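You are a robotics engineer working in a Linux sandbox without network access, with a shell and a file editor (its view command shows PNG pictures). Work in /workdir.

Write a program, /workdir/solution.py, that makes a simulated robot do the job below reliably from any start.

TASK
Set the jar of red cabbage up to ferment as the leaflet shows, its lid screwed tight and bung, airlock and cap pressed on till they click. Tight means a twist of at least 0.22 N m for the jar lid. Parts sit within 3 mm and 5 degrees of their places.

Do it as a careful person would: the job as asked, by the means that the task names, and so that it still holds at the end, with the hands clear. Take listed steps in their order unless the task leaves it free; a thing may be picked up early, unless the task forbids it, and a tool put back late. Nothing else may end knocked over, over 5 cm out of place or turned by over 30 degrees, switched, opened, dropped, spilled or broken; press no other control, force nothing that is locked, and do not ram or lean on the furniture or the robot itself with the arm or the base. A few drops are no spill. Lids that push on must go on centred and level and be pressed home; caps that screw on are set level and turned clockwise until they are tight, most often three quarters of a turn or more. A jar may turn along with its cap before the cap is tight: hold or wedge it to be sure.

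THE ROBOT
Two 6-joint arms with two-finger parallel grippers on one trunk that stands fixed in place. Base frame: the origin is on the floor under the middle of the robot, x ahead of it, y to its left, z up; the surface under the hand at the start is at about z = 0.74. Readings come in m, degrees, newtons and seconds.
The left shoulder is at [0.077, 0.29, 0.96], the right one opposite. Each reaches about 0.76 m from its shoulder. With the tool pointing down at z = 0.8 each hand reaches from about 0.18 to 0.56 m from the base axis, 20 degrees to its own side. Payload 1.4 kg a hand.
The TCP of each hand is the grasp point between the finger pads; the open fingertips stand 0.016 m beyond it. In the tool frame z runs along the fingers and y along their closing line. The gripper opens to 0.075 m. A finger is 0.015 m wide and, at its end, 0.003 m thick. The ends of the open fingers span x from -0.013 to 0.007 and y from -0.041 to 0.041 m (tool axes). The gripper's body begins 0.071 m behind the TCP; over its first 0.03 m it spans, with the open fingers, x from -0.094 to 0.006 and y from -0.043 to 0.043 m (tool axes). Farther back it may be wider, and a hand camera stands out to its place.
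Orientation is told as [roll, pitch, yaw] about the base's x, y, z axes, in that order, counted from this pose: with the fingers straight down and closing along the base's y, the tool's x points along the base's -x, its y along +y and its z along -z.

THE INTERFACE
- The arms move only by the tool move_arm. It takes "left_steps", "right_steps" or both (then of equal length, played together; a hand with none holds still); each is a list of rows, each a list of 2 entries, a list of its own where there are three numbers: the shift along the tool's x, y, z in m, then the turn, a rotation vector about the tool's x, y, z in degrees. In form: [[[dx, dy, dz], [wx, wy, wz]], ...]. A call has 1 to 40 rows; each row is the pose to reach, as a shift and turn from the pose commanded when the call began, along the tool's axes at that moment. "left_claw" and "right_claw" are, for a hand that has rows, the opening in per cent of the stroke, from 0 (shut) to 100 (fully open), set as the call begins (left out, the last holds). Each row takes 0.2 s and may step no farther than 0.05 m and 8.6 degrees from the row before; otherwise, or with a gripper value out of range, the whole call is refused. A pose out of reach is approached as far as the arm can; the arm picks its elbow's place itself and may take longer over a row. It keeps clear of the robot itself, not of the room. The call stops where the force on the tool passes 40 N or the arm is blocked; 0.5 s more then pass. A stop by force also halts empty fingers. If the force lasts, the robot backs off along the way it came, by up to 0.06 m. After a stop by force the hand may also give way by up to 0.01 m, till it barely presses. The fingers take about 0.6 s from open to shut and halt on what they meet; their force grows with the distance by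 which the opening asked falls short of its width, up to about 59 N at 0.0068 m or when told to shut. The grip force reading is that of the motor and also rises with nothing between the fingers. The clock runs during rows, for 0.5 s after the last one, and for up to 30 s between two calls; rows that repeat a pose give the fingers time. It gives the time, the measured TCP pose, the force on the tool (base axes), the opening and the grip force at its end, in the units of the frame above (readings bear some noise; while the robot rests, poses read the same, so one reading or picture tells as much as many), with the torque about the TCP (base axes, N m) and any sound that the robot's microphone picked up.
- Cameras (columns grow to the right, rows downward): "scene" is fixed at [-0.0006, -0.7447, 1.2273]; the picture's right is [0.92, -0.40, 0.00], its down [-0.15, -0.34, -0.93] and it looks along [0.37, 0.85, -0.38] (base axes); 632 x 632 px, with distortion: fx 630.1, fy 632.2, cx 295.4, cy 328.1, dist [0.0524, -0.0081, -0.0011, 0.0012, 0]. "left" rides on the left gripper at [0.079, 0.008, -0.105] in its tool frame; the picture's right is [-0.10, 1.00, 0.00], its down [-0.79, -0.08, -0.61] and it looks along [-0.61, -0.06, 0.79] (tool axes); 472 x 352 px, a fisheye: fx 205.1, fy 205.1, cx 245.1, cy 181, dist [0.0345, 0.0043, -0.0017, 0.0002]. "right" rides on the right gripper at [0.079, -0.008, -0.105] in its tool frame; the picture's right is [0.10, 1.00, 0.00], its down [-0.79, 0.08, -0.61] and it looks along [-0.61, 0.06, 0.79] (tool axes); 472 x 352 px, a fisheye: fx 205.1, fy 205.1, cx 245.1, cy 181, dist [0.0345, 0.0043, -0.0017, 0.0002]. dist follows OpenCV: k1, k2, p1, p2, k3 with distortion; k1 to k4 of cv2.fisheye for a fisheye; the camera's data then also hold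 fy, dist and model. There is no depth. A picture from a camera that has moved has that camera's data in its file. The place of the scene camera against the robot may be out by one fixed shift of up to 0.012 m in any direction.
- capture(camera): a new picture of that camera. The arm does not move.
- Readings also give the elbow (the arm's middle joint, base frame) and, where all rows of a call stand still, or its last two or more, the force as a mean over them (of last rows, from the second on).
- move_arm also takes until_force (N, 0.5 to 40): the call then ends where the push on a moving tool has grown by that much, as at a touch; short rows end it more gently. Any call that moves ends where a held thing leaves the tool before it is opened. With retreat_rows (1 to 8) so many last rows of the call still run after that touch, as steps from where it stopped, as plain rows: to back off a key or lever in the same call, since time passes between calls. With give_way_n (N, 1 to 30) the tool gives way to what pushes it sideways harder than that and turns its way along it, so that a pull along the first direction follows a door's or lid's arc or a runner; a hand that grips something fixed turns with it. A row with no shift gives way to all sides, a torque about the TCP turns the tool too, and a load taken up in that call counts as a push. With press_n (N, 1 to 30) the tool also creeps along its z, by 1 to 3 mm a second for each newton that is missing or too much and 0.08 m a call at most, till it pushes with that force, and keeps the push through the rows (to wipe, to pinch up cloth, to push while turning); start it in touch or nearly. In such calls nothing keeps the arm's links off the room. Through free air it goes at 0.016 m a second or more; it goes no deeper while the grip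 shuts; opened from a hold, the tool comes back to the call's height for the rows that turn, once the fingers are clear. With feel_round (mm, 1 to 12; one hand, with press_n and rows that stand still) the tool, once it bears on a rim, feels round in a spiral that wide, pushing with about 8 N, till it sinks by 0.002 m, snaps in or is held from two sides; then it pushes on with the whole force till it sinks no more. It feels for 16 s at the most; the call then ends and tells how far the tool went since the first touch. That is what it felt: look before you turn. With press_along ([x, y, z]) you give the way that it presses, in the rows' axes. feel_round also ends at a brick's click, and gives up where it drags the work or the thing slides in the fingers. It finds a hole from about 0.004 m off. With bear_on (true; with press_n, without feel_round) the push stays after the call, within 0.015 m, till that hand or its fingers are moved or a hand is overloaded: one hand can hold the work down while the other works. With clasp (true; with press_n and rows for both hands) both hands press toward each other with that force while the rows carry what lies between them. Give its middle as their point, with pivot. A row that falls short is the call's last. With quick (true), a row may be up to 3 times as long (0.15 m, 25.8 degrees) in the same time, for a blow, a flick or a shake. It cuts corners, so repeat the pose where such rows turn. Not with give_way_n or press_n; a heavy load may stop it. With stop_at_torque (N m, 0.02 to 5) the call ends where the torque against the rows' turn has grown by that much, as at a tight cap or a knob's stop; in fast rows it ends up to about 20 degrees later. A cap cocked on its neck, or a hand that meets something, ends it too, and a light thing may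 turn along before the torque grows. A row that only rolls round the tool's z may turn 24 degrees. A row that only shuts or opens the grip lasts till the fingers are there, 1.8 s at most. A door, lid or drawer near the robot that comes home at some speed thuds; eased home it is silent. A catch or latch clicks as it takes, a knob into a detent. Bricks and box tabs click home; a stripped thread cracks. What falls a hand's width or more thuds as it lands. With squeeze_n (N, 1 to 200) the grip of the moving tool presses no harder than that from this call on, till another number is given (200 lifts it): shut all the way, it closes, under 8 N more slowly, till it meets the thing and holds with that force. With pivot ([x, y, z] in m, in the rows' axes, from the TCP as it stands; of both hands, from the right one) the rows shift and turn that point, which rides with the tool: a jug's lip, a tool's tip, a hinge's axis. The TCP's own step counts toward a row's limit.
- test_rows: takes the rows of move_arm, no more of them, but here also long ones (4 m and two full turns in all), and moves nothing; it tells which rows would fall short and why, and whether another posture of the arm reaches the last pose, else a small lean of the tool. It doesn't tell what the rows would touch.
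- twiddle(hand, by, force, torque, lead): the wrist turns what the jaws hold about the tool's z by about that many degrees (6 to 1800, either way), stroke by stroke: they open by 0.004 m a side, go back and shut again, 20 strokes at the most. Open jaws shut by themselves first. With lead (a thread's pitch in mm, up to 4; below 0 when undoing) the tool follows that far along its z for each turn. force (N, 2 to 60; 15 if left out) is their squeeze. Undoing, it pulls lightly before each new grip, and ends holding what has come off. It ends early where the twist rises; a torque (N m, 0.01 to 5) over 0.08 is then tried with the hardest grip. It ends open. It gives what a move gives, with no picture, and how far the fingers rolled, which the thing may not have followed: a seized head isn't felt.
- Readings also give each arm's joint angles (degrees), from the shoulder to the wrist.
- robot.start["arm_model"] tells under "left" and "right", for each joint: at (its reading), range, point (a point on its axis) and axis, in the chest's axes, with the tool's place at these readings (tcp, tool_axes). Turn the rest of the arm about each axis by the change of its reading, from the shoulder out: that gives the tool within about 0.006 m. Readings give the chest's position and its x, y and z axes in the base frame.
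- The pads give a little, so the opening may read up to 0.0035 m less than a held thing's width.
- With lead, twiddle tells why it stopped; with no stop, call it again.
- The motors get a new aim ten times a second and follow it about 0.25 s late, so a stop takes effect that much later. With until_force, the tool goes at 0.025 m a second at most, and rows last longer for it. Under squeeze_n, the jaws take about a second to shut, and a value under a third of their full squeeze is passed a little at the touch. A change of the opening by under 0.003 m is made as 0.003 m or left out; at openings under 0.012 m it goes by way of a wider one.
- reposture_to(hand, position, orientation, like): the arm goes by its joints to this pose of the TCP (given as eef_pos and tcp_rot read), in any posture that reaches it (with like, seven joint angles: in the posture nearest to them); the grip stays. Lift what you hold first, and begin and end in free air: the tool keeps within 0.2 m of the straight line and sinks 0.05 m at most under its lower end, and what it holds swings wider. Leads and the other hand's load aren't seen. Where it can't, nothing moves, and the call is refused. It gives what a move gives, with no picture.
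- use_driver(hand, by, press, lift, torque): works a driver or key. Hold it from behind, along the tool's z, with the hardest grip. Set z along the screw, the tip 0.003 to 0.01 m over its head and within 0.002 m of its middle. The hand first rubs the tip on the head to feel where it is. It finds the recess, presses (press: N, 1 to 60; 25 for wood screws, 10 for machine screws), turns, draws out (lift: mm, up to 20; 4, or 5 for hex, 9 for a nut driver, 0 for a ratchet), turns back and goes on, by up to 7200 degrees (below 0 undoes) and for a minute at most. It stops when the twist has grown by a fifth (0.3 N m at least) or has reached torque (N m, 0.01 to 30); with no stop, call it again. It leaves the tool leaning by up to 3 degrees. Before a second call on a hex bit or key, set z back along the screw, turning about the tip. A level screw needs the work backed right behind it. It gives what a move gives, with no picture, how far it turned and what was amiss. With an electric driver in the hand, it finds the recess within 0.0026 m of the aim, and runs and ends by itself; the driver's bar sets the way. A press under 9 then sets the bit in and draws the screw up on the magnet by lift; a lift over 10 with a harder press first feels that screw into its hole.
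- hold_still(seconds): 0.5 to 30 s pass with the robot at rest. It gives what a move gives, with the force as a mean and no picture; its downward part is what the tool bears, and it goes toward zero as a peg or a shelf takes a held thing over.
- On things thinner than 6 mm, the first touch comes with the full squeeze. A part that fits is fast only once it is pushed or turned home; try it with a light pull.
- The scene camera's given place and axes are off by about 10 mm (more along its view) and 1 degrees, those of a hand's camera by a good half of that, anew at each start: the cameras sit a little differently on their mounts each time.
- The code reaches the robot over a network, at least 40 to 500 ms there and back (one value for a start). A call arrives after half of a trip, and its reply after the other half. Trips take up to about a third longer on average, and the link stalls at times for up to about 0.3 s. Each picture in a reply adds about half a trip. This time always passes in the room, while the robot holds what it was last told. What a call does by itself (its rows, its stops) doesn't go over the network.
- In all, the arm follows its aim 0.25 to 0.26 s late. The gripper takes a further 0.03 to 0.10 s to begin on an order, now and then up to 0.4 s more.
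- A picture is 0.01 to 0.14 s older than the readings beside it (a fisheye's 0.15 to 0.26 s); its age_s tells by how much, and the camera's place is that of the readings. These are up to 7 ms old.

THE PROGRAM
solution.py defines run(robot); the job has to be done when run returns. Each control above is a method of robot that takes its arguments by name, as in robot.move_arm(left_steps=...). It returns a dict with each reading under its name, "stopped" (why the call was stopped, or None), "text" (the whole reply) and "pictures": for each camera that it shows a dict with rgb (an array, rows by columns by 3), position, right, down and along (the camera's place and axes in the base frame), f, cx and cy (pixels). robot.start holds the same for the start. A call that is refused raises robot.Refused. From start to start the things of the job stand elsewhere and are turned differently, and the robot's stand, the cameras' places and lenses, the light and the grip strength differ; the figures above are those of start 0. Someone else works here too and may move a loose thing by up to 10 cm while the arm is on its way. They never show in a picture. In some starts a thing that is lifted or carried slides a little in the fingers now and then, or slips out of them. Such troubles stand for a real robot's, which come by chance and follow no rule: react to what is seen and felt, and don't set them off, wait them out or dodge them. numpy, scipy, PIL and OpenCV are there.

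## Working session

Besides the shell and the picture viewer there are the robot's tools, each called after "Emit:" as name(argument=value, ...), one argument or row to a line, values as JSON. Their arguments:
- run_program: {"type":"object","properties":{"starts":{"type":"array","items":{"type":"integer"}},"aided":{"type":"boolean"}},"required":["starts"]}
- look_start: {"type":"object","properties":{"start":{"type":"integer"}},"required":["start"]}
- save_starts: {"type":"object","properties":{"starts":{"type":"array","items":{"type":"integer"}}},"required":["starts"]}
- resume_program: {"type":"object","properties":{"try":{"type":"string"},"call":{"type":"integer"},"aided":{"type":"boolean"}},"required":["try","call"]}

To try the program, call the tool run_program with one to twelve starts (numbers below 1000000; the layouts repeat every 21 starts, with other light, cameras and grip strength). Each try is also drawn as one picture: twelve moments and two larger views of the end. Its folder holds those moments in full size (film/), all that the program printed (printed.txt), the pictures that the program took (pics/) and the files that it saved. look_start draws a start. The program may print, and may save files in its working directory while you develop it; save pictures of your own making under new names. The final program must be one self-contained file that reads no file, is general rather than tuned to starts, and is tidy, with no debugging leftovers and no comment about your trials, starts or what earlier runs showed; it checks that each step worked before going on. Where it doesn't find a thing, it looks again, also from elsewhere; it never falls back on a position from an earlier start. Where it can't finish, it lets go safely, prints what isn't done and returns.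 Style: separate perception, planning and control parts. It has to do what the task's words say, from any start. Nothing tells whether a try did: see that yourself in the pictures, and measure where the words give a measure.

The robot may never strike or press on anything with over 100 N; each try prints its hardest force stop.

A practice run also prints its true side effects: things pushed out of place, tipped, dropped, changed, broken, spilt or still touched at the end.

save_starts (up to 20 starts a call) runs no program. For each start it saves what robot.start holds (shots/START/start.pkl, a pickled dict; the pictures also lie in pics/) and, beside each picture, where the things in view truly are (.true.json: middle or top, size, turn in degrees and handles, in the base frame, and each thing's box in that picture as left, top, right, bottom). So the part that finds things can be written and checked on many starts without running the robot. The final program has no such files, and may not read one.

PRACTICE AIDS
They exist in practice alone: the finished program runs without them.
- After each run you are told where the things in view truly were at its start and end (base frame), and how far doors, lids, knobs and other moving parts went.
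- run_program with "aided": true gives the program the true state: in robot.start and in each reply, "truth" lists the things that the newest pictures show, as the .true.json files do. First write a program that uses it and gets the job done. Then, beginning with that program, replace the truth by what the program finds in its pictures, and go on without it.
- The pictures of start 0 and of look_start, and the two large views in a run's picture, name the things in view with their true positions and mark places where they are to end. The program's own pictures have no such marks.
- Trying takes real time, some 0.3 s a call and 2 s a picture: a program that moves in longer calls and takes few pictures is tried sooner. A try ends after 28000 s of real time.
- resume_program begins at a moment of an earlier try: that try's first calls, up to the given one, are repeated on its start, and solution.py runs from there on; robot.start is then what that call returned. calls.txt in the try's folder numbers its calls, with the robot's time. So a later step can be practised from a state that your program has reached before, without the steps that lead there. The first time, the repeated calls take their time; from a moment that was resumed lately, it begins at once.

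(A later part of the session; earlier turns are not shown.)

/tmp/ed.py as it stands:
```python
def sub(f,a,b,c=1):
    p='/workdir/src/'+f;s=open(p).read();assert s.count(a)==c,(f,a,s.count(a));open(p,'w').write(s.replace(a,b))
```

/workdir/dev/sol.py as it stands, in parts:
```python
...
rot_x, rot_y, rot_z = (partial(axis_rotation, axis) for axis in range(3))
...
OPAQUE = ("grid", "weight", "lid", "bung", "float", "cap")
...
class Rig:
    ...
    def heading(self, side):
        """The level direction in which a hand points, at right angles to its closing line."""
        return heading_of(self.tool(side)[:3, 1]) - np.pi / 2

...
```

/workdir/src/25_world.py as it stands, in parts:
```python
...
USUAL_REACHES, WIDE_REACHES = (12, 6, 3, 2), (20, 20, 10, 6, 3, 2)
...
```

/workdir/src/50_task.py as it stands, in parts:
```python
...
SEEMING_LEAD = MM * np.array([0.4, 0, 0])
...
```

```bash
cd /workdir; cat src/25_world.py
```

```text
# An arm's errors: joint offsets, give under its own weight, shift of its base, nudge of its tool.
ARM_ERROR_MEAN = np.r_[np.zeros(6), np.array([0.04, 0.1, 0.4, 0.8]) * DEG, np.zeros(9)]
ARM_ERROR_SPREAD = np.r_[np.array([0.6, 1, 2, 3, 1, 2.5]) * DEG, np.array([0.06, 0.3, 0.5, 0.7]) * DEG,
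                         np.array([15, 2.5, 5]) * MM, [0.7 * MM] * 3, [0.3 * DEG] * 3]
PLAY_SPREAD = np.repeat([1.0 * MM, 0.6 * DEG], 3)
IN_HAND_SPREAD = np.r_[np.array([1, 0.3, 1]) * MM, np.array([0.4, 1.5, 0.4]) * DEG]
ALONG_PADS = np.array([1, 0, 1, 0, 1, 0])
DEPTH_SPREAD = 2.5 * MM
SLIDES, SLIDE_TURNS, SWINGS = np.arange(-9, 10) * MM, np.arange(-14, 15, 2) * DEG, np.arange(-60, 61, 5) * DEG
USUAL_REACHES, WIDE_REACHES = (12, 6, 3, 2), (20, 20, 10, 6, 3, 2)
EDGE_SLACK = {"cabbage": 0.5, "airlock": 0.4, "sunk float": 0.4, "grid": 0.25, "jar": 0.25}
SHAPE_SLACK, HELD_GIVE = 0.1 * MM, 1.0
FOUND_SHARE = {"cabbage": 0.25, "airlock": 0.3, "sunk float": 0.3}


def spread(across, height, tilt_degrees, yaw_degrees=0.01):
    """Standard deviations of a pose, from millimetres and degrees."""
    return np.r_[np.array([across, across, height]) * MM,
                 np.array([tilt_degrees, tilt_degrees, yaw_degrees]) * DEG]


def spread_on_table(T, across):
    """Standard deviations of the pose T of a thing that rests on the table; lying, it may be turned."""
    return spread(across, 0.3, 0.3, 1.5 * across if is_lying(T) else 0.01)


class Thing:
    """A thing of the job. Its pose is in the base frame, or in the tool of the hand that holds it.

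    looks names the outlines by which it is measured in pictures; resting is where it was picked from.
    """

    def __init__(self, kind, T):
        self.kind, self.pose, self.resting, self.holder = kind, T, T, None
        self.looks = {"jar": ("cabbage", "jar"), "stand": ()}.get(kind, (kind,))


class Moment:
    """Pictures taken while both arms stood still at the joint readings q."""

    def __init__(self, q, views):
        self.q, self.views = q, views
        self.counts = {}

    def shares(self, name):
        """For each outline of a thing: its kind, how many of its points were in sight and how many were found."""
        return [(kind, *counts) for (_, other, kind), counts in self.counts.items() if other == name]

    def shows(self, name, share=0.45):
        """Whether some picture shows this share of a thing's outline; less is asked of what is seen through glass."""
        return any(found >= max(15, FOUND_SHARE.get(kind, share) * expected)
                   for kind, expected, found in self.shares(name))

    def misses(self, name):
        """Whether the pictures should have shown a thing well, and don't."""
        expected, found = np.sum([(0, 0)] + [share[1:] for share in self.shares(name)], 0)
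        return expected > 60 and found < 0.1 * expected


class World:
    """Estimates of the things' poses and of the robot's own errors, with one joint covariance."""

    def __init__(self):
        self.errors = {side: ARM_ERROR_MEAN.copy() for side in SIDES}
        self.play = {side: np.zeros(6) for side in SIDES}
        self.mounts, self.things, self.slots = {}, {}, {}
        self.covariance = np.zeros((0, 0))
        self.leaflet, self.table_borders = None, None
        for side in SIDES:
            self._reset_slot(side, ARM_ERROR_SPREAD)

    def _reset_slot(self, name, deviations):
        if name not in self.slots:
            self.slots[name] = np.arange(len(deviations)) + len(self.covariance)
            self.covariance = np.pad(self.covariance, (0, len(deviations)))
        slot = self.slots[name]
        self.covariance[slot, :] = self.covariance[:, slot] = 0
        self.covariance[slot, slot] = deviations ** 2

    def put(self, name, T, deviations, holder=None):
        """Forget what was known about a thing's pose and start from T."""
        thing = self.things.setdefault(name, Thing(name.split()[0], T))
        thing.pose, thing.holder = T, holder
        self._reset_slot(name, deviations)

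    def loosen(self, name, deviations, height=0.0):
        """Allow for a shift of a thing and a turn about the point of its axis at this height."""
        lever = np.eye(6)
        lever[:3, 3:] = skew(height * self.things[name].pose[:3, 2])
        self.covariance[np.ix_(self.slots[name], self.slots[name])] += lever * deviations ** 2 @ lever.T

    def loosen_in_hand(self, name, height, amount):
        """Allow for a held thing having slid along the pads by some amount; across them it hardly moves."""
        self.loosen(name, IN_HAND_SPREAD * (0.3 + amount * ALONG_PADS), height)

    def grip(self, name, side, q, height):
        """A thing is now in a hand, whose pads have centred it and set it square."""
        T = inverse(self.tool(side, q[side])) @ self.things[name].pose
        held_point = carry(T, UP * height) * [1, 0, 1]
        R = swing(T[:3, 2], T[:3, 2] * [1, 0, 1]) @ T[:3, :3]
        self.put(name, pose(R, held_point - height * R[:, 2]), np.full(6, 1e-4), side)
        self.loosen(name, IN_HAND_SPREAD, height)
        slot = self.slots[name][:3]
        self.covariance[np.ix_(slot, slot)] += np.outer(*[DEPTH_SPREAD * self.sight_line(side)] * 2)

    def let_go(self, name, q, deviations, rest=None):
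        """A thing has left the hand; rest is the pose whose height and turn it has settled in."""
        T = self.pose_of(name, q)
        self.put(name, T if rest is None else pose(rest[:3, :3], np.r_[T[:2, 3], rest[2, 3]]), deviations)

    def attach(self, name, base, height, deviations):
        """A thing now stands on the axis of another one, at this height over the table."""
        self.put(name, standing(self.things[base].pose[:2, 3], TABLE_Z + height), deviations)
        own, other = self.slots[name][:2], self.slots[base][:2]
        self.covariance[own, :] += self.covariance[other, :]
        self.covariance[:, own] += self.covariance[:, other]

    def slide(self, names, deviation, shift=0.0):
        """Some things have moved together, by shift give or take a sideways deviation."""
        for name in names:
            self.things[name].pose = shifted(self.things[name].pose, shift)
        for axis in (0, 1):
            slots = [self.slots[name][axis] for name in names]
            self.covariance[np.ix_(slots, slots)] += deviation ** 2

    def set_looks(self, name, *looks):
        self.things[name].looks = looks

    def held_by(self, side):
        return next((name for name, thing in self.things.items() if thing.holder == side), None)

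    def joint_errors(self, side, q):
        errors = self.errors[side]
        return errors[:6] + np.r_[0, errors[6:10], 0] * gravity_torques(side, q)

    def tool(self, side, q):
        """True pose of the tool when the joints read q."""
        errors = self.errors[side]
        T = forward(side, q + self.joint_errors(side, q)) @ nudged(np.eye(4), errors[13:])
        return nudged(shifted(T, errors[10:13]), self.play[side])

    def joints_for(self, side, T):
        """Joint readings at which the tool is truly at T."""
        errors = self.errors[side]
        T = shifted(nudged(T, -self.play[side]), -errors[10:13]) @ inverse(nudged(np.eye(4), errors[13:]))
        q = true_q = solve_joints(side, T)
        for _ in range(3):
            q = true_q - self.joint_errors(side, q)
        straight = true_q[..., 2:3] < STRAIGHT_ELBOW - 5 * DEG
        return np.where(straight, true_q, q)

    def pose_of(self, name, q):
        thing = self.things[name]
        return thing.pose if thing.holder is None else self.tool(thing.holder, q[thing.holder]) @ thing.pose

    def aim_views(self, moment):
        """Give each picture of a moment the pose that the present estimates say it has."""
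        for camera, view in moment.views.items():
            view.pose = self.tool(camera, moment.q[camera]) @ self.mounts[camera]

    def absorb(self, moments, measure, reaches, keep=True):
        """Fit the estimates to what measure(moment, camera, poses, reach) finds in the pictures.

        measure returns {name: function of the thing's pose in the camera giving normal equations}.
        The pictures are measured anew for each reach. With keep false the covariance stays as it was.
        """
        size = len(self.covariance)
        prior = np.zeros((size + 12 * len(moments),) * 2)
        scale = np.sqrt(np.diag(self.covariance))
        prior[:size, :size] = np.linalg.inv(self.covariance / np.outer(scale, scale)) / np.outer(scale, scale)
        prior[size:, size:] = np.diag(np.tile(PLAY_SPREAD, 2 * len(moments)) ** -2.0)
        before = (dict(self.errors), {name: thing.pose for name, thing in self.things.items()})
        plays = size + np.arange(12 * len(moments)).reshape(-1, 2, 6)
        x = np.zeros(len(prior))
        for reach in reaches:
            slopes = [{side: self._tool_slopes(side, m.q[side]) for side in SIDES} for m in moments]
            terms = {}
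            for _ in range(3):
                H, g = prior.copy(), prior @ x
                for i, moment in enumerate(moments):
                    self.play = dict(zip(SIDES, x[plays[i]]))
                    self.aim_views(moment)
                    tools = {side: self.tool(side, moment.q[side]) for side in SIDES}
                    poses = {name: thing.pose if thing.holder is None else tools[thing.holder] @ thing.pose
                             for name, thing in self.things.items()}
                    for camera, view in moment.views.items():
                        local = {name: inverse(view.pose) @ T for name, T in poses.items()}
                        if (i, camera) not in terms:
                            terms[i, camera] = measure(moment, camera, local, reach)
                        for name, equations in terms[i, camera].items():
                            A = self._pose_slopes(name, poses[name], camera, view, tools, slopes[i], plays[i], len(x))
                            information, pull = equations(local[name])
                            H += A.T @ information @ A
                            g += A.T @ pull
                x = x - np.linalg.solve(H, g)
                self._apply(before, x)
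        for i, moment in enumerate(moments):
            self.play = dict(zip(SIDES, x[plays[i]]))
            self.aim_views(moment)
        if keep:
            scale = np.sqrt(np.diag(H))
            self.covariance = (np.linalg.inv(H / np.outer(scale, scale)) / np.outer(scale, scale))[:size, :size]

    def _apply(self, before, x):
        errors, poses = before
        self.errors = {side: errors[side] + x[self.slots[side]] for side in SIDES}
        for name, thing in self.things.items():
            thing.pose = nudged(poses[name], x[self.slots[name]])

    def _tool_slopes(self, side, q):
        """How the true tool pose is nudged by each of the arm's errors."""
        tool, joints = forward(side, q + self.errors[side][:6]), jacobian(side, q + self.errors[side][:6])
        give = (joints * gravity_torques(side, q))[:, 1:5]
        return np.c_[joints, give, np.eye(6)[:, :3], np.kron(np.eye(2), tool[:3, :3])]

    def _pose_slopes(self, name, T, camera, view, tools, slopes, plays, size):
        """How a thing's pose in a camera is nudged by each unknown."""
        def lever(origin):
            return np.block([[np.eye(3), -skew(T[:3, 3] - origin)], [np.zeros((3, 3)), np.eye(3)]])

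        A = np.zeros((6, size))
        holder = self.things[name].holder
        A[:, self.slots[name]] = np.kron(np.eye(2), tools[holder][:3, :3] if holder else np.eye(3))
        for side, sign in ((holder, 1), (camera, -1)):
            if side is not None:
                A[:, self.slots[side]] += sign * lever(tools[side][:3, 3]) @ slopes[side]
                A[:, plays[SIDES.index(side)]] += sign * lever(tools[side][:3, 3])
        return np.kron(np.eye(2), view.pose[:3, :3].T) @ A

    def observe(self, moments, reaches=USUAL_REACHES):
        """Refine everything from the outlines in the pictures; each moment keeps what it showed.

        Top rims are left out in a wide search and on the held float: where a sheen pales a top,
        the near rim would be taken for the far one.
        """
        def measure(moment, camera, local, reach):
            view, terms = moment.views[camera], {}
            for name, T in local.items():
                thing, sightings = self.things[name], []
                own_reach, give = (min(reach, 3), HELD_GIVE) if thing.holder == camera else (reach, 0.0)
                for kind in thing.looks:
                    search = EdgeSearch(view, kind, T, own_reach, self._screens(name, kind, local), own_reach <= 3)
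                    expected, found = moment.counts[camera, name, kind] = search.counts
                    edges = search.edges()
                    if (own_reach > USUAL_REACHES[0] and kind in OPAQUE) or (thing.holder and kind == "float"):
                        edges = Edges(*(column[edges.points[:, 2] < height_of(kind)] for column in edges))
                    if len(edges.points) >= 10 and (found > 0.2 * expected or thing.holder):
                        sightings.append((kind, edges))
                if sightings:
                    terms[name] = outline_equations(view, sightings, own_reach, give)
            return terms

        self.absorb(moments, measure, reaches)

    def follow_slide(self, name, view, height):
        """Find how a held thing has slid and turned about the point of its axis at this height, if at all.

        A slide along the camera's line of sight hardly shows, so that is only allowed for.
        """
        thing = self.things[name]
        back, sight = inverse(self.mounts[thing.holder]), self.sight_line(thing.holder)
        aside, depth, turn = (values.ravel() for values in np.meshgrid(SLIDES, SLIDES[::3], SLIDE_TURNS))
        extents = np.hypot(aside, 0.04 * turn)
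        shifts, turns = np.outer(aside, np.cross(sight, [0, 1, 0])), np.outer(turn, [0, 1, 0])
        slid = 0.0
        for _ in range(3):
            twists = np.c_[shifts + np.cross(height * thing.pose[:3, 2], turns), turns]
            search = EdgeSearch(view, thing.kind, back @ thing.pose, 18, by_contrast=True)
            slopes = edge_slopes(view, search.expected, back @ thing.pose) @ np.kron(np.eye(2), back[:3, :3])
            support = search.support(twists @ slopes.T + np.outer(depth, slopes[:, :3] @ sight))
            best = np.argmax(support - 0.1 * (extents > 0.1 * MM) - 0.012 * np.hypot(extents, depth) / MM)
            if extents[best] < 0.1 * MM:
                break
            thing.pose, slid = nudged(thing.pose, twists[best]), slid + extents[best]
        self.loosen_in_hand(name, height, min(slid / MM, 3))

    def follow_swing(self, name, moment, height):
        """Find whether a held thing has swung far about the closing line, and if so follow it and return true.

        The hand's own camera may mistake such a swing, so it counts less than the other one.
        """
        thing = self.things[name]
        tool, pivot = self.tool(thing.holder, moment.q[thing.holder]), carry(thing.pose, UP * height)
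        poses = pose(rot_y(SWINGS), pivot - rot_y(SWINGS) @ pivot) @ thing.pose
        shifts, support = np.mgrid[-13:14, -13:14].reshape(2, -1).T, np.zeros(len(poses))
        for (i, T), (camera, view), by_contrast in product(enumerate(poses), moment.views.items(), (False, True)):
            search = EdgeSearch(view, thing.kind, inverse(view.pose) @ tool @ T, 16, by_contrast=by_contrast)
            support[i] += search.support(shifts @ search.expected.normals.T).max() / (1 + (camera == thing.holder))
        if len(moment.views) < 2 or support.max() < support[np.abs(SWINGS) < 6 * DEG].max() + 0.23:
            return False
        thing.pose = poses[support.argmax()]
        self.loosen_in_hand(name, height, 5)
        self.observe([moment], WIDE_REACHES)
        return True

    def sight_line(self, side):
        """The direction, in the tool, in which a hand's camera sees what the fingers hold."""
        return unit(self.mounts[side][:3, 3] * [-1, 0, -1])

    def has_moved(self, name, moment):
        """Whether a picture bears out some other place of a thing on the table far better than the present one."""
        view = next(iter(moment.views.values()))
        local = {other: inverse(view.pose) @ self.pose_of(other, moment.q) for other in self.things}

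        def support(x, y):
            local[name] = inverse(view.pose) @ shifted(self.things[name].pose, (x, y, 0))
            return sum(EdgeSearch(view, kind, local[name], 5, self._screens(name, kind, local)).counts[1]
                       for kind in self.things[name].looks)

        steps = np.arange(-0.1, 0.101, 0.01)
        return max(support(x, y) for x in steps for y in steps) > 1.6 * support(0, 0) + 10

    def _screens(self, name, kind, local):
        """Shapes and poses of the things that may hide a thing from the camera, and from how far behind it.

        One of the same colour hides its outline from behind as well.
        """
        middle = middle_of(kind, local[name])
        for other, T in local.items():
            other_kind = blob_kind(other)
            if (other == name and kind != "jar") or (kind == "sunk float" and other == "airlock"):
                continue
            centre = middle_of(other_kind, T)
            if angle_between(centre, middle) < 0.08 / length(centre) + 0.08 / length(middle):
                yield SHAPES[other_kind], T, -2 * MM
                if other != name and COLOURS[self.things[other].kind][0] == COLOURS[kind][0]:
                    yield np.add(SHAPES[self.things[other].kind], np.array([2, -2, 2]) * MM), T, 1.0


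def outline_equations(view, sightings, reach, give):
    def equations(T):
        shape_slack = SHAPE_SLACK * view.focal[0] / length(T[:3, 3])
        parts = [edge_information(view, edges, T, reach / 2.5, np.hypot(EDGE_SLACK.get(kind, 0.15), shape_slack), give)
                 for kind, edges in sightings]
        return sum(part[0] for part in parts), sum(part[1] for part in parts)
    return equations


def blob_equations(view, name, pixel, tolerance):
    """Normal equations that draw the middle of a thing to a pixel."""
    kind = blob_kind(name)
    edges = Edges(np.tile(UP * blob_height(kind), (2, 1)), np.tile(pixel, (2, 1)), np.eye(2))
    return lambda T: edge_information(view, edges, T, tolerance)


def blob_kind(name):
    return "cabbage" if name == "jar" else name.split()[0]
```

```bash
cd /workdir; sed -n 1,330p src/50_task.py
```

```text
# =============================================================================
# The task
# =============================================================================

# Poses to survey the table from, for the left arm: bearing and distance from its base, height, twist, tilt.
SURVEY_POSES = np.array([(-35, 0.22, 1.03, -30, 0), (-25, 0.30, 1.04, 0, 10), (-10, 0.40, 1.05, 35, 25),
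                         (10, 0.28, 1.03, -40, 8), (30, 0.22, 1.03, 0, 5), (60, 0.30, 1.03, -30, 7),
                         (75, 0.28, 1.02, 10, 5)])
# What is added to them from one search to the next, so that each looks from elsewhere.
SURVEY_CHANGES = np.array([(0, 0, 0, 0, 0), (-8, 0.04, 0.01, 15, 8), (12, 0.06, 0.02, -20, 15),
                           (-12, 0.0, -0.03, -25, 5)])

# What each part goes onto, and heights of its bottom over the table: where it first meets that,
# where it has surely gone in, where the hand must be able to take it, and where it ends.
Fit = namedtuple("Fit", "base entry inside lowest rest")
FITS = {
    "grid": Fit("jar", 0.150, 0.140, 0.100, 0.100),
    "weight 1": Fit("grid", 0.146, 0.136, 0.134, 0.104),
    "weight 2": Fit("grid", 0.146, 0.136, 0.134, 0.120),
    "lid": Fit("jar", 0.150, 0.1465, 0.1385, 0.1385),
    "bung": Fit("lid", 0.1715, 0.1685, 0.157, 0.157),
    "airlock": Fit("bung", 0.187, 0.181, 0.165, 0.165),
    "float": Fit("airlock", 0.245, 0.235, 0.230, 0.198),
    "cap": Fit("airlock", 0.245, 0.241, 0.232, 0.232),
}
PUSH_FITS, TIGHT_AT_ENTRY = ("bung", "airlock", "cap"), ("lid", "bung", "airlock")
STANDOFF = 0.022
# How far the opening fingers keep from the jar's neck, and from the airlock's rim, where they could catch.
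NECK_BERTH, RIM_BERTH = 2 * MM, 4.5 * MM
# Where a part is aimed, ahead of and beside the middle of its base, one try after another till it goes in.
# Most are short of it, since the soft wrist lets a part slide ahead once it touches.
AIMS = MM * np.array([(-0.3, 0, 0), (-1.6, 0, 0), (-0.8, 1.7, 0), (-0.8, -1.7, 0), (1.4, 0, 0), (-3, 0, 0),
                      (0.9, 2, 0), (0.9, -2, 0)])
# The cameras make a held part seem a little farther ahead than it is.
SEEMING_LEAD = MM * np.array([0.4, 0, 0])
ATTEMPTS = 7
TUG_FORCE, HARDEST_PUSH = 3, 32
THREAD_PITCH, THREAD_TURN = 0.004, 720 * DEG
CLOSING_TORQUE, TIGHT_TORQUE = 0.12, 0.37
LID_LIFT = 0.008


def survey_joints(side, bearing, distance, height, twist, tilt):
    bearing, twist = MIRROR[side] * bearing * DEG, MIRROR[side] * twist * DEG
    place = np.r_[ARM_BASE[side][:2] + distance * np.array([np.cos(bearing), np.sin(bearing)]), height]
    return solve_joints(side, pose(hand_rotation(bearing + twist, tilt * DEG), place))


def is_gripped(kind, width):
    return 0.75 * GRIPS[kind].width - 2 * MM < width < GRIPS[kind].width + 3 * MM


class Job:
    def __init__(self, robot):
        self.world = World()
        self.rig = Rig(robot, self.world)
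        self.first = self.rig.moment_of({side: robot.start["pictures"][side] for side in SIDES})
        self.stack, self.fastened, self.lost, self.searched = ["jar"], set(), set(), set()
        self.cameras, self.searches, self.handicaps = SIDES, 0, Counter()

    # ---- looking

    def scan(self):
        """Pictures of the table from several poses of each free hand."""
        rig, moments = self.rig, []
        free = [side for side in SIDES if self.world.held_by(side) is None]
        for side in free[::-1][:len(free) - 1]:
            rig.park(side)
        for side in free:
            for values in SURVEY_POSES + SURVEY_CHANGES[self.searches % len(SURVEY_CHANGES)]:
                q = survey_joints(side, *values)
                if joint_room(q) > 0 and rig.room(side).clearance(q)[0] > 0.02:
                    rig.travel(side, q, STROKE)
                    moments.append(rig.capture(side))
            rig.park(side)
        self.searches += 1
        return moments

    def survey(self):
        rig, world = self.rig, self.world
        moments = [self.first] + self.scan()
        for side in SIDES:
            views = [moment.views[side] for moment in moments if side in moment.views]
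            world.mounts[side] = calibrate_mount(views, rig.width(side), rig.given_mounts[side])
        build_map(world, moments)
        self.locate(moments)

    def loose_things(self):
        """The things that should be standing or lying on the table."""
        taken = self.stack[1:] + [self.world.held_by(side) for side in SIDES]
        return [name for name in ("jar",) + PARTS if name not in taken]

    def inspect(self, name):
        """Pictures of a thing on the table from close by and from several sides."""
        rig, thing, moments = self.rig, self.world.things[name], []
        for heading in np.array([-70, 0, 70]) * DEG:
            if plan := plan_close_view(self.world, middle_of(thing.kind, thing.pose), heading):
                side, hand = plan
                with suppress(Trouble):
                    rig.park(other_side(side))
                    rig.go(side, hand, STROKE)
                    moments.append(rig.capture(side))
                    self.world.aim_views(moments[-1])
        return moments

    def relocate(self, name, moments):
        """Put a loose thing where the pictures show it, if they do; returns whether they did."""
        world = self.world
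        T = find_on_table(world, name, [view for moment in moments for view in moment.views.values()])
        if T is not None and name == "jar" and name in world.things:
            world.slide(self.stack, 10 * MM, (T - world.things[name].pose)[:3, 3] * [1, 1, 0])
        elif T is not None:
            world.put(name, T, spread_on_table(T, 10))
        return T is not None

    def locate(self, moments):
        """Find the loose things that are lost, or that these pictures don't show where they were thought to be.

        A part that may have fallen is looked at closely; if it touches another thing, it may be propped up on that.
        """
        world = self.world
        for name in self.loose_things():
            fallen = name in self.lost and name != "jar"
            if fallen or sum(moment.shows(name) for moment in moments) < 2:
                if self.relocate(name, moments) and (fallen or name in TOPPLING):
                    moments = moments + self.inspect(name)
                    self.relocate(name, moments)
                    thing = world.things[name]
                    if elbow_room(world, name, middle_of(thing.kind, thing.pose)[:2]) < 0:
                        world.loosen(name, spread(0, 10, 12), height_of(thing.kind) / 2)
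        world.observe(moments)
        self.lost = {name for name in self.loose_things() if not any(moment.shows(name) for moment in moments)}

    def find(self, name):
        """Search the table if anything has been lost from sight; this part and the jar have to turn up."""
        needed = {name, "jar"}
        if self.lost & needed or self.lost - self.searched:
            moments = self.scan()
            self.searched |= self.lost
            self.world.observe(moments)
            self.locate(moments)
        if self.lost & needed:
            raise Trouble(f"the {min(self.lost & needed)} can't be found")

    def seek_fallen(self, name):
        """Look on the table for a part that has been left on the jar and doesn't show there."""
        moments = self.scan()
        self.world.observe(moments)
        if self.relocate(name, moments):
            self.stack.remove(name)
            self.lost.add(name)
            self.world.set_looks(name, self.world.things[name].kind)
            raise Trouble(f"the {name} has fallen off the jar")

    def look(self, *cameras, reaches=USUAL_REACHES):
        """Take pictures and refine the estimates, allowing for a slide of what the hands hold."""
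        world = self.world
        moment = self.rig.capture(*(cameras or self.cameras))
        for side, view in moment.views.items():
            if name := world.held_by(side):
                world.follow_slide(name, view, GRIPS[world.things[name].kind].height)
        world.observe([moment], reaches)
        self.lost.update(name for name in self.loose_things()[1:] if moment.misses(name))
        return moment

    def sight(self, name, deviation, *cameras, share=0.45, reaches=USUAL_REACHES):
        """Look, make sure that a thing is about where it was thought to be, and return the moment."""
        group = self.stack if name in self.stack else [name]
        self.world.slide(group, deviation)
        moment = self.look(*cameras, reaches=reaches)
        name = group[0]
        self.lost.discard(name)
        if not any(moment.shows(member, share) for member in group):
            doubtful = name not in self.searched and (name != "jar" or moment.misses(name))
            if doubtful or self.world.has_moved(name, moment):
                self.lost.add(name)
                raise Trouble(f"the {name} isn't where it was")
        return moment

    def post_observer(self, side, name):
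        """Have the other hand's camera watch a part's place from the side, if it can."""
        rig, other, fit = self.rig, other_side(side), FITS[name]
        rig.opening[other] = STROKE
        below = 0 if name in PARTS[4:] else fit.entry
        view = plan_view(rig.room(other), self.seat(name, fit.entry)[:3, 3], rig.heading(side), below)
        self.cameras = (side,)
        if view is not None:
            with suppress(Unreachable):
                rig.go(other, view, STROKE)
                self.cameras = SIDES

    # ---- picking up

    def seat(self, name, height, base=None):
        """Pose of a part at this height over the middle of what it goes onto, or of another base."""
        base = self.world.things[base or FITS[name].base]
        return standing(carry(base.pose, UP * height_of(base.kind)), TABLE_Z + height)

    def lifts(self, name):
        fit = FITS[name]
        return np.linspace(0, fit.entry + STANDOFF - fit.lowest, 3)

    def close_in(self, name, side, hand, opening):
        """Bring a hand down to its pose at a thing, by sight."""
        rig, thing = self.rig, self.world.things[name]
        hold = inverse(thing.pose) @ hand
        lift = UP * pick_lift(thing.kind, thing.pose)
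        rig.park(other_side(side))
        rig.go(side, shifted(hand, lift), opening)
        self.sight(name, 4 * MM, side, share=0.7 if name in SLENDER else 0.45, reaches=WIDE_REACHES)
        if joint_room(self.world.joints_for(side, thing.pose @ hold)) < -2 * DEG:
            raise Unreachable(side, f"the {name} is harder to reach than it seemed")
        rig.line(side, shifted(thing.pose @ hold, lift / 3))
        self.sight(name, 0.0, side, share=0.3)
        self.searched.discard(name)
        rig.settle(side, thing.pose @ hold, 1.2 * MM)

    def grasp(self, name, side, hand):
        thing = self.world.things[name]
        grip = GRIPS[thing.kind]
        self.close_in(name, side, hand, open_width(thing.kind, thing.pose))
        if not is_gripped(thing.kind, self.rig.shut(side, grip.squeeze)):
            raise Trouble(f"the fingers missed the {name}")
        if name in self.stack:
            self.stack.remove(name)
        else:
            thing.resting = thing.pose
        self.world.grip(name, side, self.rig.q, grip.height)

    def tug(self, name):
        """Pull a thing over the table to where it can be gripped."""
        rig, world, thing = self.rig, self.world, self.world.things[name]
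        plan = plan_tug(world, name)
        if plan is None:
            raise Trouble(f"the {name} is out of reach")
        side, hand, opening, twist = plan
        self.close_in(name, side, hand, opening)
        hand, force = rig.tool(side), np.zeros(3)
        if opening:
            rig.shut(side, TUG_FORCE)
        else:
            hand, force = shifted(hand, -HOOK_GAP * UP), -TUG_FORCE * UP
        path = [nudged(hand, share * twist) for share in np.r_[np.zeros(4), np.linspace(0, 1, 20)]]
        rig.lead(side, [rig.loaded_joints(side, T, FINGERTIP, force) for T in path])
        rig.open(side, opening)
        world.put(name, path[-1] @ inverse(hand) @ thing.pose, spread_on_table(thing.pose, 10))
        rig.lead(side, rig.way_to(side, world.joints_for(side, shifted(path[-1], 0.04 * UP))))
        self.sight(name, 0.0, side)

    def take(self, name):
        """Get a part into a hand in such a way that it can be fitted."""
        for _ in range(4):
            thing = self.world.things[name]
            plan = plan_pick(self.world, name, self.seat(name, FITS[name].lowest), self.lifts(name), self.handicaps)
            if plan is None:
                self.tug(name)
                continue
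            lift = pick_lift(thing.kind, thing.pose)
            self.grasp(name, plan.side, plan.hand)
            self.withdraw(plan.side, lift)
            self.look(plan.side)
            if plan.relay is None:
                return
            self.put_down(name, plan.relay)
            self.handicaps["relay"] += 1
        raise Trouble(f"the {name} can't be gripped in a useful way")

    # ---- carrying and putting down

    def hand_for(self, name, seat):
        """Tool pose near the present one at which a held thing is on the seat."""
        now = self.rig.pose_of(name)
        return pose(swing(now[:3, 2], seat[:3, 2]) @ now[:3, :3], seat[:3, 3]) @ inverse(self.world.things[name].pose)

    def release(self, name, deviations, rest=None):
        thing = self.world.things[name]
        side = thing.holder
        self.world.let_go(name, self.rig.q, deviations, rest)
        self.rig.open(side, GRIPS[thing.kind].width + 2 * RELEASE_PLAY)

    def withdraw(self, side, height=0.04):
        self.rig.line(side, shifted(self.rig.tool(side), UP * height))

    def put_down(self, name, *wishes):
        """Put a held thing on the table: at a pose wished for, else where it was, else at any free place.

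        A part that is laid on its side may tip as the fingers open, and so is looked at closely.
        """
        rig, thing = self.rig, self.world.things[name]
        side = thing.holder
        spots = [*wishes, thing.resting, *relay_spots(self.world, name, thing.resting)]
        plan = plan_put_down(rig.room(side, laden=False), name, spots)
        if plan is None:
            raise Trouble(f"there is no place for the {name}")
        spot, hand = plan
        touching = hand @ thing.pose
        rig.go(side, shifted(hand, 0.04 * UP))
        self.look(side)
        for height in (5 * MM, -1 * MM):
            rig.line(side, self.hand_for(name, shifted(touching, height * UP)))
        self.release(name, spread_on_table(spot, 3), spot)
        self.withdraw(side, pick_lift(thing.kind, spot))
        if name in TOPPLING and is_lying(spot):
            moments = self.inspect(name)
            self.relocate(name, moments)
            self.world.observe(moments)
        else:
            self.sight(name, 0.0, side)

    def over_seat(self, name):
        """Tool pose that has a held part over its place. If it is held too badly for that, it is put down."""
        thing, lifts = self.world.things[name], self.lifts(name)
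        side = thing.holder
        hand = plan_place(self.rig.room(side, laden=False), thing.pose, self.seat(name, FITS[name].lowest), lifts)
        if hand is None:
            self.put_down(name)
            raise Unreachable(side, f"the {name} can't be fitted as it was held")
        return shifted(hand, lifts[-1] * UP)

    def bring(self, name):
        """Carry a part over the jar, stopping short of it to see that it is still there."""
        rig, thing = self.rig, self.world.things[name]
        side = thing.holder
        rig.park(other_side(side))
        hand = self.over_seat(name)
        short = shifted(hand, 0.04 * UP - 0.07 * outward(side, hand))
        rig.go(side, short if np.isfinite(rig.room(side).strain(short)) else hand)
        self.sight("jar", 4 * MM, side)
        rig.go(side, self.over_seat(name))
        self.post_observer(side, name)
```

```bash
cd /workdir; sed -n 330,600p src/50_task.py
```

```text
        self.post_observer(side, name)
        if self.world.follow_swing(name, self.sight("jar", 2 * MM), GRIPS[thing.kind].height):
            raise Trouble(f"the {name} has swung round in the fingers")

    # ---- fitting

    def offset(self, name, base=None):
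        """Where the bottom of a part is: sideways from its place, and over the table."""
        return self.rig.pose_of(name)[:3, 3] - self.seat(name, 0, base)[:3, 3]

    def line_up(self, name, height, base, aim):
        """Hold a part upright at this height and off the middle of a base by aim, correcting by sight."""
        rig, thing = self.rig, self.world.things[name]
        for tolerance in np.linspace(0.5, 1.1, 6) * MM:
            goal = shifted(self.seat(name, height, base), aim)
            rig.settle(thing.holder, self.hand_for(name, goal), 0.7 * tolerance, thing.pose[:3, 3])
            if thing.kind == "weight" and height < FITS[name].entry:
                self.world.slide(self.stack[1:], 1.5 * MM)
            self.look()
            tilt = angle_between(rig.pose_of(name)[:3, 2], UP)
            if length((self.offset(name, base) - aim)[:2]) < tolerance and tilt < (0.3 + tolerance / MM) * DEG:
                break

    def is_in(self, name):
        """Look whether a held part has gone into its place all round."""
        self.look()
        offset, tilt = self.offset(name), angle_between(self.rig.pose_of(name)[:3, 2], UP)
        high_side = offset[2] + SHAPES[self.world.things[name].kind][0][0] * max(tilt - 3 * DEG, 0)
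        return length(offset[:2]) < 6 * MM and high_side < (FITS[name].entry + FITS[name].inside) / 2 + 0.3 * MM

    def enter(self, name):
        """Line a held part up over its place and lower it till it has gone in.

        The lid is set down dead centre and lightly, as a jolt of the jar would shift the weights.
        """
        rig, fit, thing = self.rig, FITS[name], self.world.things[name]
        aims, beyond = (AIMS - AIMS[0] + SEEMING_LEAD, 0.3 * MM) if name == "lid" else (AIMS, 1.5 * MM)
        rig.sounds = ""
        for aim in aims @ rot_z(rig.heading(thing.holder)).T:
            self.line_up(name, fit.entry + 4.5 * MM, fit.base, aim)
            goal = shifted(self.seat(name, fit.inside - beyond), aim)
            rig.line(thing.holder, self.hand_for(name, goal), step=3 * MM)
            if self.is_in(name):
                return
            if name in TIGHT_AT_ENTRY:
                rig.press(thing.holder, thing.pose[:3, 3], 3, self.offset(name)[2] - fit.inside + 1 * MM)
                if self.is_in(name):
                    return
            self.withdraw(thing.holder, 6 * MM)
            self.world.loosen_in_hand(name, GRIPS[thing.kind].height, 0.7)
        self.withdraw(thing.holder)
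        self.put_down(name)
        raise Trouble(f"the {name} doesn't go in")

    def lower(self, name):
        """Take a part that has gone in as far down as the fingers have room, and centre it there.

        A weight is centred in the jar, and so draws the grid there by its stem. As its hole has some play,
        the second weight is held a little to the far side of wherever the first has come to lie.
        """
        rig, world, fit = self.rig, self.world, FITS[name]
        thing = world.things[name]
        base = "jar" if thing.kind == "weight" else fit.base
        aim = rot_z(rig.heading(thing.holder)) @ SEEMING_LEAD
        if name == "weight 2":
            aim[:2] -= np.clip(0.5 * self.offset("weight 1", base)[:2], -0.7 * MM, 0.7 * MM)
        room = rig.room(thing.holder, laden=False)
        room.opening = GRIPS[thing.kind].width + 2 * RELEASE_PLAY
        heights = np.arange(max(self.offset(name)[2], fit.rest + 2 * MM), fit.rest + 1.5 * MM, -1 * MM)
        hands = np.array([self.hand_for(name, self.seat(name, height)) for height in heights])
        q = world.joints_for(thing.holder, hands)
        berth = RIM_BERTH if name == "float" else NECK_BERTH
        free = ((room.clearance(q) > berth) & (joint_room(q) > 0)) | (heights > fit.lowest - 1.5 * MM)
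        lowest = np.cumprod(free).sum() - 1
        rig.line(thing.holder, hands[lowest], step=6 * MM)
        self.line_up(name, heights[lowest], base, aim)

    def leave(self, name, height):
        """Let go of a part that stays on the jar at this height, and take the hand away."""
        world, fit = self.world, FITS[name]
        side = world.things[name].holder
        self.release(name, spread(1, 1, 1))
        world.attach(name, fit.base, height, spread(0.5, 1, 0.5))
        self.stack.append(name)
        self.withdraw(side, max(0.04, fit.entry - fit.lowest))

    def press_home(self, name):
        """Press a held part down till it clicks or the arm can do no more, and let go of it."""
        rig, thing, rest = self.rig, self.world.things[name], FITS[name].rest
        rig.shut(thing.holder, 40)
        force = rig.press(thing.holder, thing.pose[:3, 3], HARDEST_PUSH, self.offset(name)[2] - rest + 5 * MM)
        if not rig.snapped() and not self.is_in(name):
            raise Trouble(f"the {name} has slipped off its seat")
        if rig.snapped() or force >= HARDEST_PUSH:
            self.fastened.add(name)
        self.leave(name, rest if name in self.fastened else max(self.offset(name)[2], rest))

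    def press_again(self, name):
        plan = plan_press(self.world, name)
        if plan is None:
            raise Trouble(f"the {name} can't be gripped again")
        self.grasp(name, plan.side, plan.hand)
        self.rig.sounds = ""
        self.press_home(name)
        self.post_observer(plan.side, name)
        if name not in self.fastened:
            raise Trouble(f"the {name} didn't click")

    # ---- the lid

    def on_knob(self, heading, tilt, rise=0.0):
        lid = self.world.things["lid"].pose
        return standing(lid[:2, 3], lid[2, 3] + rise) @ hand_on("lid", heading, tilt)

    def turn_lid(self, stroke, torques):
        """One clockwise stroke, which adds its readings to torques. Returns whether the lid is tight.

        Once the twist rises, the hand bears down on the jar so that this doesn't turn along.
        """
        rig, (side, tilt, first, last) = self.rig, stroke
        heading, twist = first, 0.0

        def rise(heading):
            return THREAD_PITCH * (heading - first) / (2 * np.pi)

        while heading > last + 1 * DEG and twist < TIGHT_TORQUE:
            closing = max(torques[-3:]) - np.median(torques) > CLOSING_TORQUE
            sweep = min(heading - last, (15 if not closing else 3 if twist < 0.3 else 2) * DEG)
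            path = [rig.loaded_joints(side, self.on_knob(a, tilt, rise(a)), GRASP_POINT, -UP * (12 if closing else 3))
                    for a in np.linspace(heading, heading - sweep, 4)]
            rig.lead(side, rig.way_to(side, path[0]) + path[1:])
            heading -= sweep
            torques.append(rig.reply[side + "_ft_torque"][2])
            twist = min(torques[-1] - np.median(torques), np.inf if closing else TIGHT_TORQUE - 0.01)
        tight = twist >= TIGHT_TORQUE
        unloaded = self.on_knob(heading + 3 * DEG * tight, tilt, rise(heading))
        rig.lead(side, rig.way_to(side, self.world.joints_for(side, unloaded)))
        rig.open(side, KNOB_OPENING)
        self.world.slide(["lid"], 0.0, UP * rise(heading))
        return tight

    def screw_lid(self):
        rig, world = self.rig, self.world
        stroke = plan_stroke(world, self.seat("lid", FITS["lid"].rest))
        if stroke is None:
            raise Trouble("no hand can turn the lid")
        side, tilt, first, last = stroke
        rig.park(other_side(side))
        rig.go(side, self.on_knob(first, tilt, 0.03), KNOB_OPENING)
        self.sight("lid", 4 * MM, side)
        rig.line(side, self.on_knob(first, tilt, LID_LIFT))
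        torques = [0.0] * 3
        for _ in range(int(1.4 * THREAD_TURN / (first - last)) + 2):
            world.loosen("lid", spread(0.1, 1.5, 0.1))
            self.sight("lid", 2 * MM, side)
            rig.settle(side, self.on_knob(first, tilt), 1.2 * MM)
            if not is_gripped("lid", rig.shut(side, GRIPS["lid"].squeeze)):
                raise Trouble("the fingers missed the lid's knob")
            if self.turn_lid(stroke, torques):
                self.fastened.add("lid")
                self.withdraw(side)
                return self.post_observer(side, "lid")
            self.withdraw(side, LID_LIFT)
            headings = np.linspace(last, first, int((first - last) / (6 * DEG)) + 2)
            rig.follow(side, world.joints_for(side, self.on_knob(headings, tilt, LID_LIFT)))
        raise Trouble("the lid doesn't get tight")

    # ---- the steps

    def check(self, name):
        """Make sure by eye that a part sits on the jar, low enough and level."""
        world, fit = self.world, FITS[name]
        if name == "float":
            world.set_looks(name, "sunk float")
        world.slide(self.stack, 2 * MM)
        if fit.base == "grid":
            world.slide(self.stack[1:], 2 * MM)
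        world.attach(name, fit.base, fit.rest, spread(0.5 if name in self.fastened else 1.5, 3, 2))
        seen = self.look().shows(name)
        high, tilt = self.offset(name)[2] - fit.rest, angle_between(world.things[name].pose[:3, 2], UP)
        if seen and (high > 3 * MM or tilt > 5 * DEG):
            self.fastened.discard(name)
            raise Trouble(f"the {name} sits {high / MM:.0f} mm high and {tilt / DEG:.0f} degrees askew")
        if not seen and name not in self.fastened:
            self.seek_fallen(name)
        world.attach(name, fit.base, fit.rest, spread(0.3 if name in self.fastened else 1.0, 0.5, 0.3))
        if name in ("weight 2", "float"):
            for hidden in ("grid", "weight 1", "weight 2", name):
                world.set_looks(hidden)

    def fit(self, name):
        """Do what is left to do for one part."""
        self.find(name)
        if name in self.stack and name not in self.fastened and not self.look().shows(name):
            self.seek_fallen(name)
        if name not in self.stack:
            if self.world.things[name].holder is None:
                self.take(name)
            self.bring(name)
            self.enter(name)
            if name in PUSH_FITS:
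                self.press_home(name)
            elif name == "lid":
                self.leave(name, FITS[name].inside)
            else:
                self.lower(name)
                self.leave(name, FITS[name].rest)
        if name == "lid" and name not in self.fastened:
            self.screw_lid()
        if name in PUSH_FITS and name not in self.fastened:
            self.press_again(name)
        self.check(name)

    def note_slip(self, name):
        """A part has left the fingers: right over its place it has probably dropped in, elsewhere it is lost."""
        if length(self.offset(name)[:2]) < 5 * MM:
            self.leave(name, FITS[name].inside)
        else:
            self.world.let_go(name, self.rig.q, spread(1, 1, 1), standing((0, 0)))
            self.lost.add(name)

    def recover(self):
        """Get both hands into free air and out of each other's way, and note what they have lost."""
        rig, world = self.rig, self.world
        crowded = "meet the other arm" in rig.reply["text"]
        for side in SIDES:
            with suppress(Trouble):
                rig.relax(side)
                name = world.held_by(side)
                if name and not is_gripped(world.things[name].kind, rig.width(side)):
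                    self.note_slip(name)
                if world.held_by(side) is None and rig.opening[side] == 0:
                    rig.open(side, min(rig.width(side) + 0.016, STROKE))
                if rig.room(side).clearance(rig.q[side])[0] < 0.03:
                    self.withdraw(side, 0.05)
                if crowded and world.held_by(side) is None:
                    rig.park(side)

    def complete(self, name):
        self.searched, self.handicaps = set(), Counter()
        for _ in range(ATTEMPTS):
            try:
                return self.fit(name)
            except Trouble as trouble:
                print(f"Fitting the {name}: {trouble}.")
                if isinstance(trouble, Unreachable):
                    self.handicaps[trouble.side] += 0.7
                self.recover()
        raise Trouble(f"the {name} could not be fitted")

    def finish(self):
        """Put down what the hands still hold and take them away from the work."""
        for side in SIDES * 3:
            try:
                if name := self.world.held_by(side):
                    self.put_down(name)
                self.rig.park(side)
            except Trouble:
                self.recover()


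def run(robot):
    job, left = Job(robot), list(PARTS)
    try:
        job.survey()
        while left:
            job.complete(left[0])
            left.pop(0)
    except Exception as trouble:
        print(f"Giving up ({trouble}). Not fitted: {', '.join(left)}.")
    job.finish()
```

```bash
cd /workdir; python3 - <<'E'
import sys
sys.path.insert(0,'/tmp')
from ed import sub
sub('50_task.py', "        aim = rot_z(rig.heading(thing.holder)) @ SEEMING_LEAD\n", "        aim = np.zeros(3) if name == \"float\" else rot_z(rig.heading(thing.holder)) @ SEEMING_LEAD\n")
sub('50_task.py', "# The cameras make a held part seem a little farther ahead than it is.", "# The cameras make a wide part seem a little farther ahead than it is while it is held.")
sub('25_world.py', """        Top rims are left out in a wide search and on the held float: where a sheen pales a top,
        the near rim would be taken for the far one.
""", """        Top rims are left out in a wide search, on the held float and on a weight right under its camera:
        where a sheen pales a top, the near rim would be taken for the far one.
""")
sub('25_world.py', """                    if (own_reach > USUAL_REACHES[0] and kind in OPAQUE) or (thing.holder and kind == "float"):
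""", """                    glossy = (kind == "float" and thing.holder) or (kind == "weight" and thing.holder == camera)
                    if glossy or (own_reach > USUAL_REACHES[0] and kind in OPAQUE):
""")
E
python3 dev/build.py dev dev/full.py; cat dev/full.py | head -60; ls dev
```

```text
def steps(job):
    job.survey();job.spy.say('lost',job.lost);checkpoint(job,'survey')
    for name in PARTS:
        job.spy.say('=====',name)
        job.complete(name);job.spy.say('=====',compare(job,name));checkpoint(job,name.replace(' ',''))
    job.finish()
def run(robot): guarded(fresh(robot),steps)
__pycache__
b_cab.py
b_roll.py
bench.py
bias.py
build.py
cal1.py
cal2.py
cal3.py
cal4.py
cal_run.py
cam.py
drop.py
drop2.py
e1.py
e2.py
e3.py
e4.py
e5.py
e6.py
e7.py
e8.py
edgevar.py
ent.py
ent2.py
feat.py
fing.pkl
fing.py
fric.py
full.py
harness.py
ins.py
kin.py
kin0.py
lay.py
lead.py
leaf.py
mont.py
moves.py
offs.py
offw.py
ov.py
ovw.sh
rel.py
relook.py
replay.py
replay2.py
res.py
runs.txt
rz.py
shape.py
slides.py
sol.py
sph.py
stiff.py
stiff2.py
stk.py
t_2326.py
t_beam.py
t_cap.py
t_cap2.py
t_cov.py
t_first.py
t_float.py
t_float2.py
t_free.py
t_kick.py
t_lidin.py
t_line.py
t_meet.py
t_open.py
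t_pickerr.py
t_plan.py
t_plan2.py
t_post.py
t_prop.py
t_refit.py
t_refit2.py
t_refit3.py
t_rest.py
t_slips.py
t_survey.py
t_sv.py
t_top.py
t_turn.py
t_unload.py
t_way.py
t_white.py
t_white2.py
tr.py
unused.py
v1.py
vis.py
x1.py
x_cap.py
x_drop.py
x_flip.py
x_lay.py
zoom.py
```

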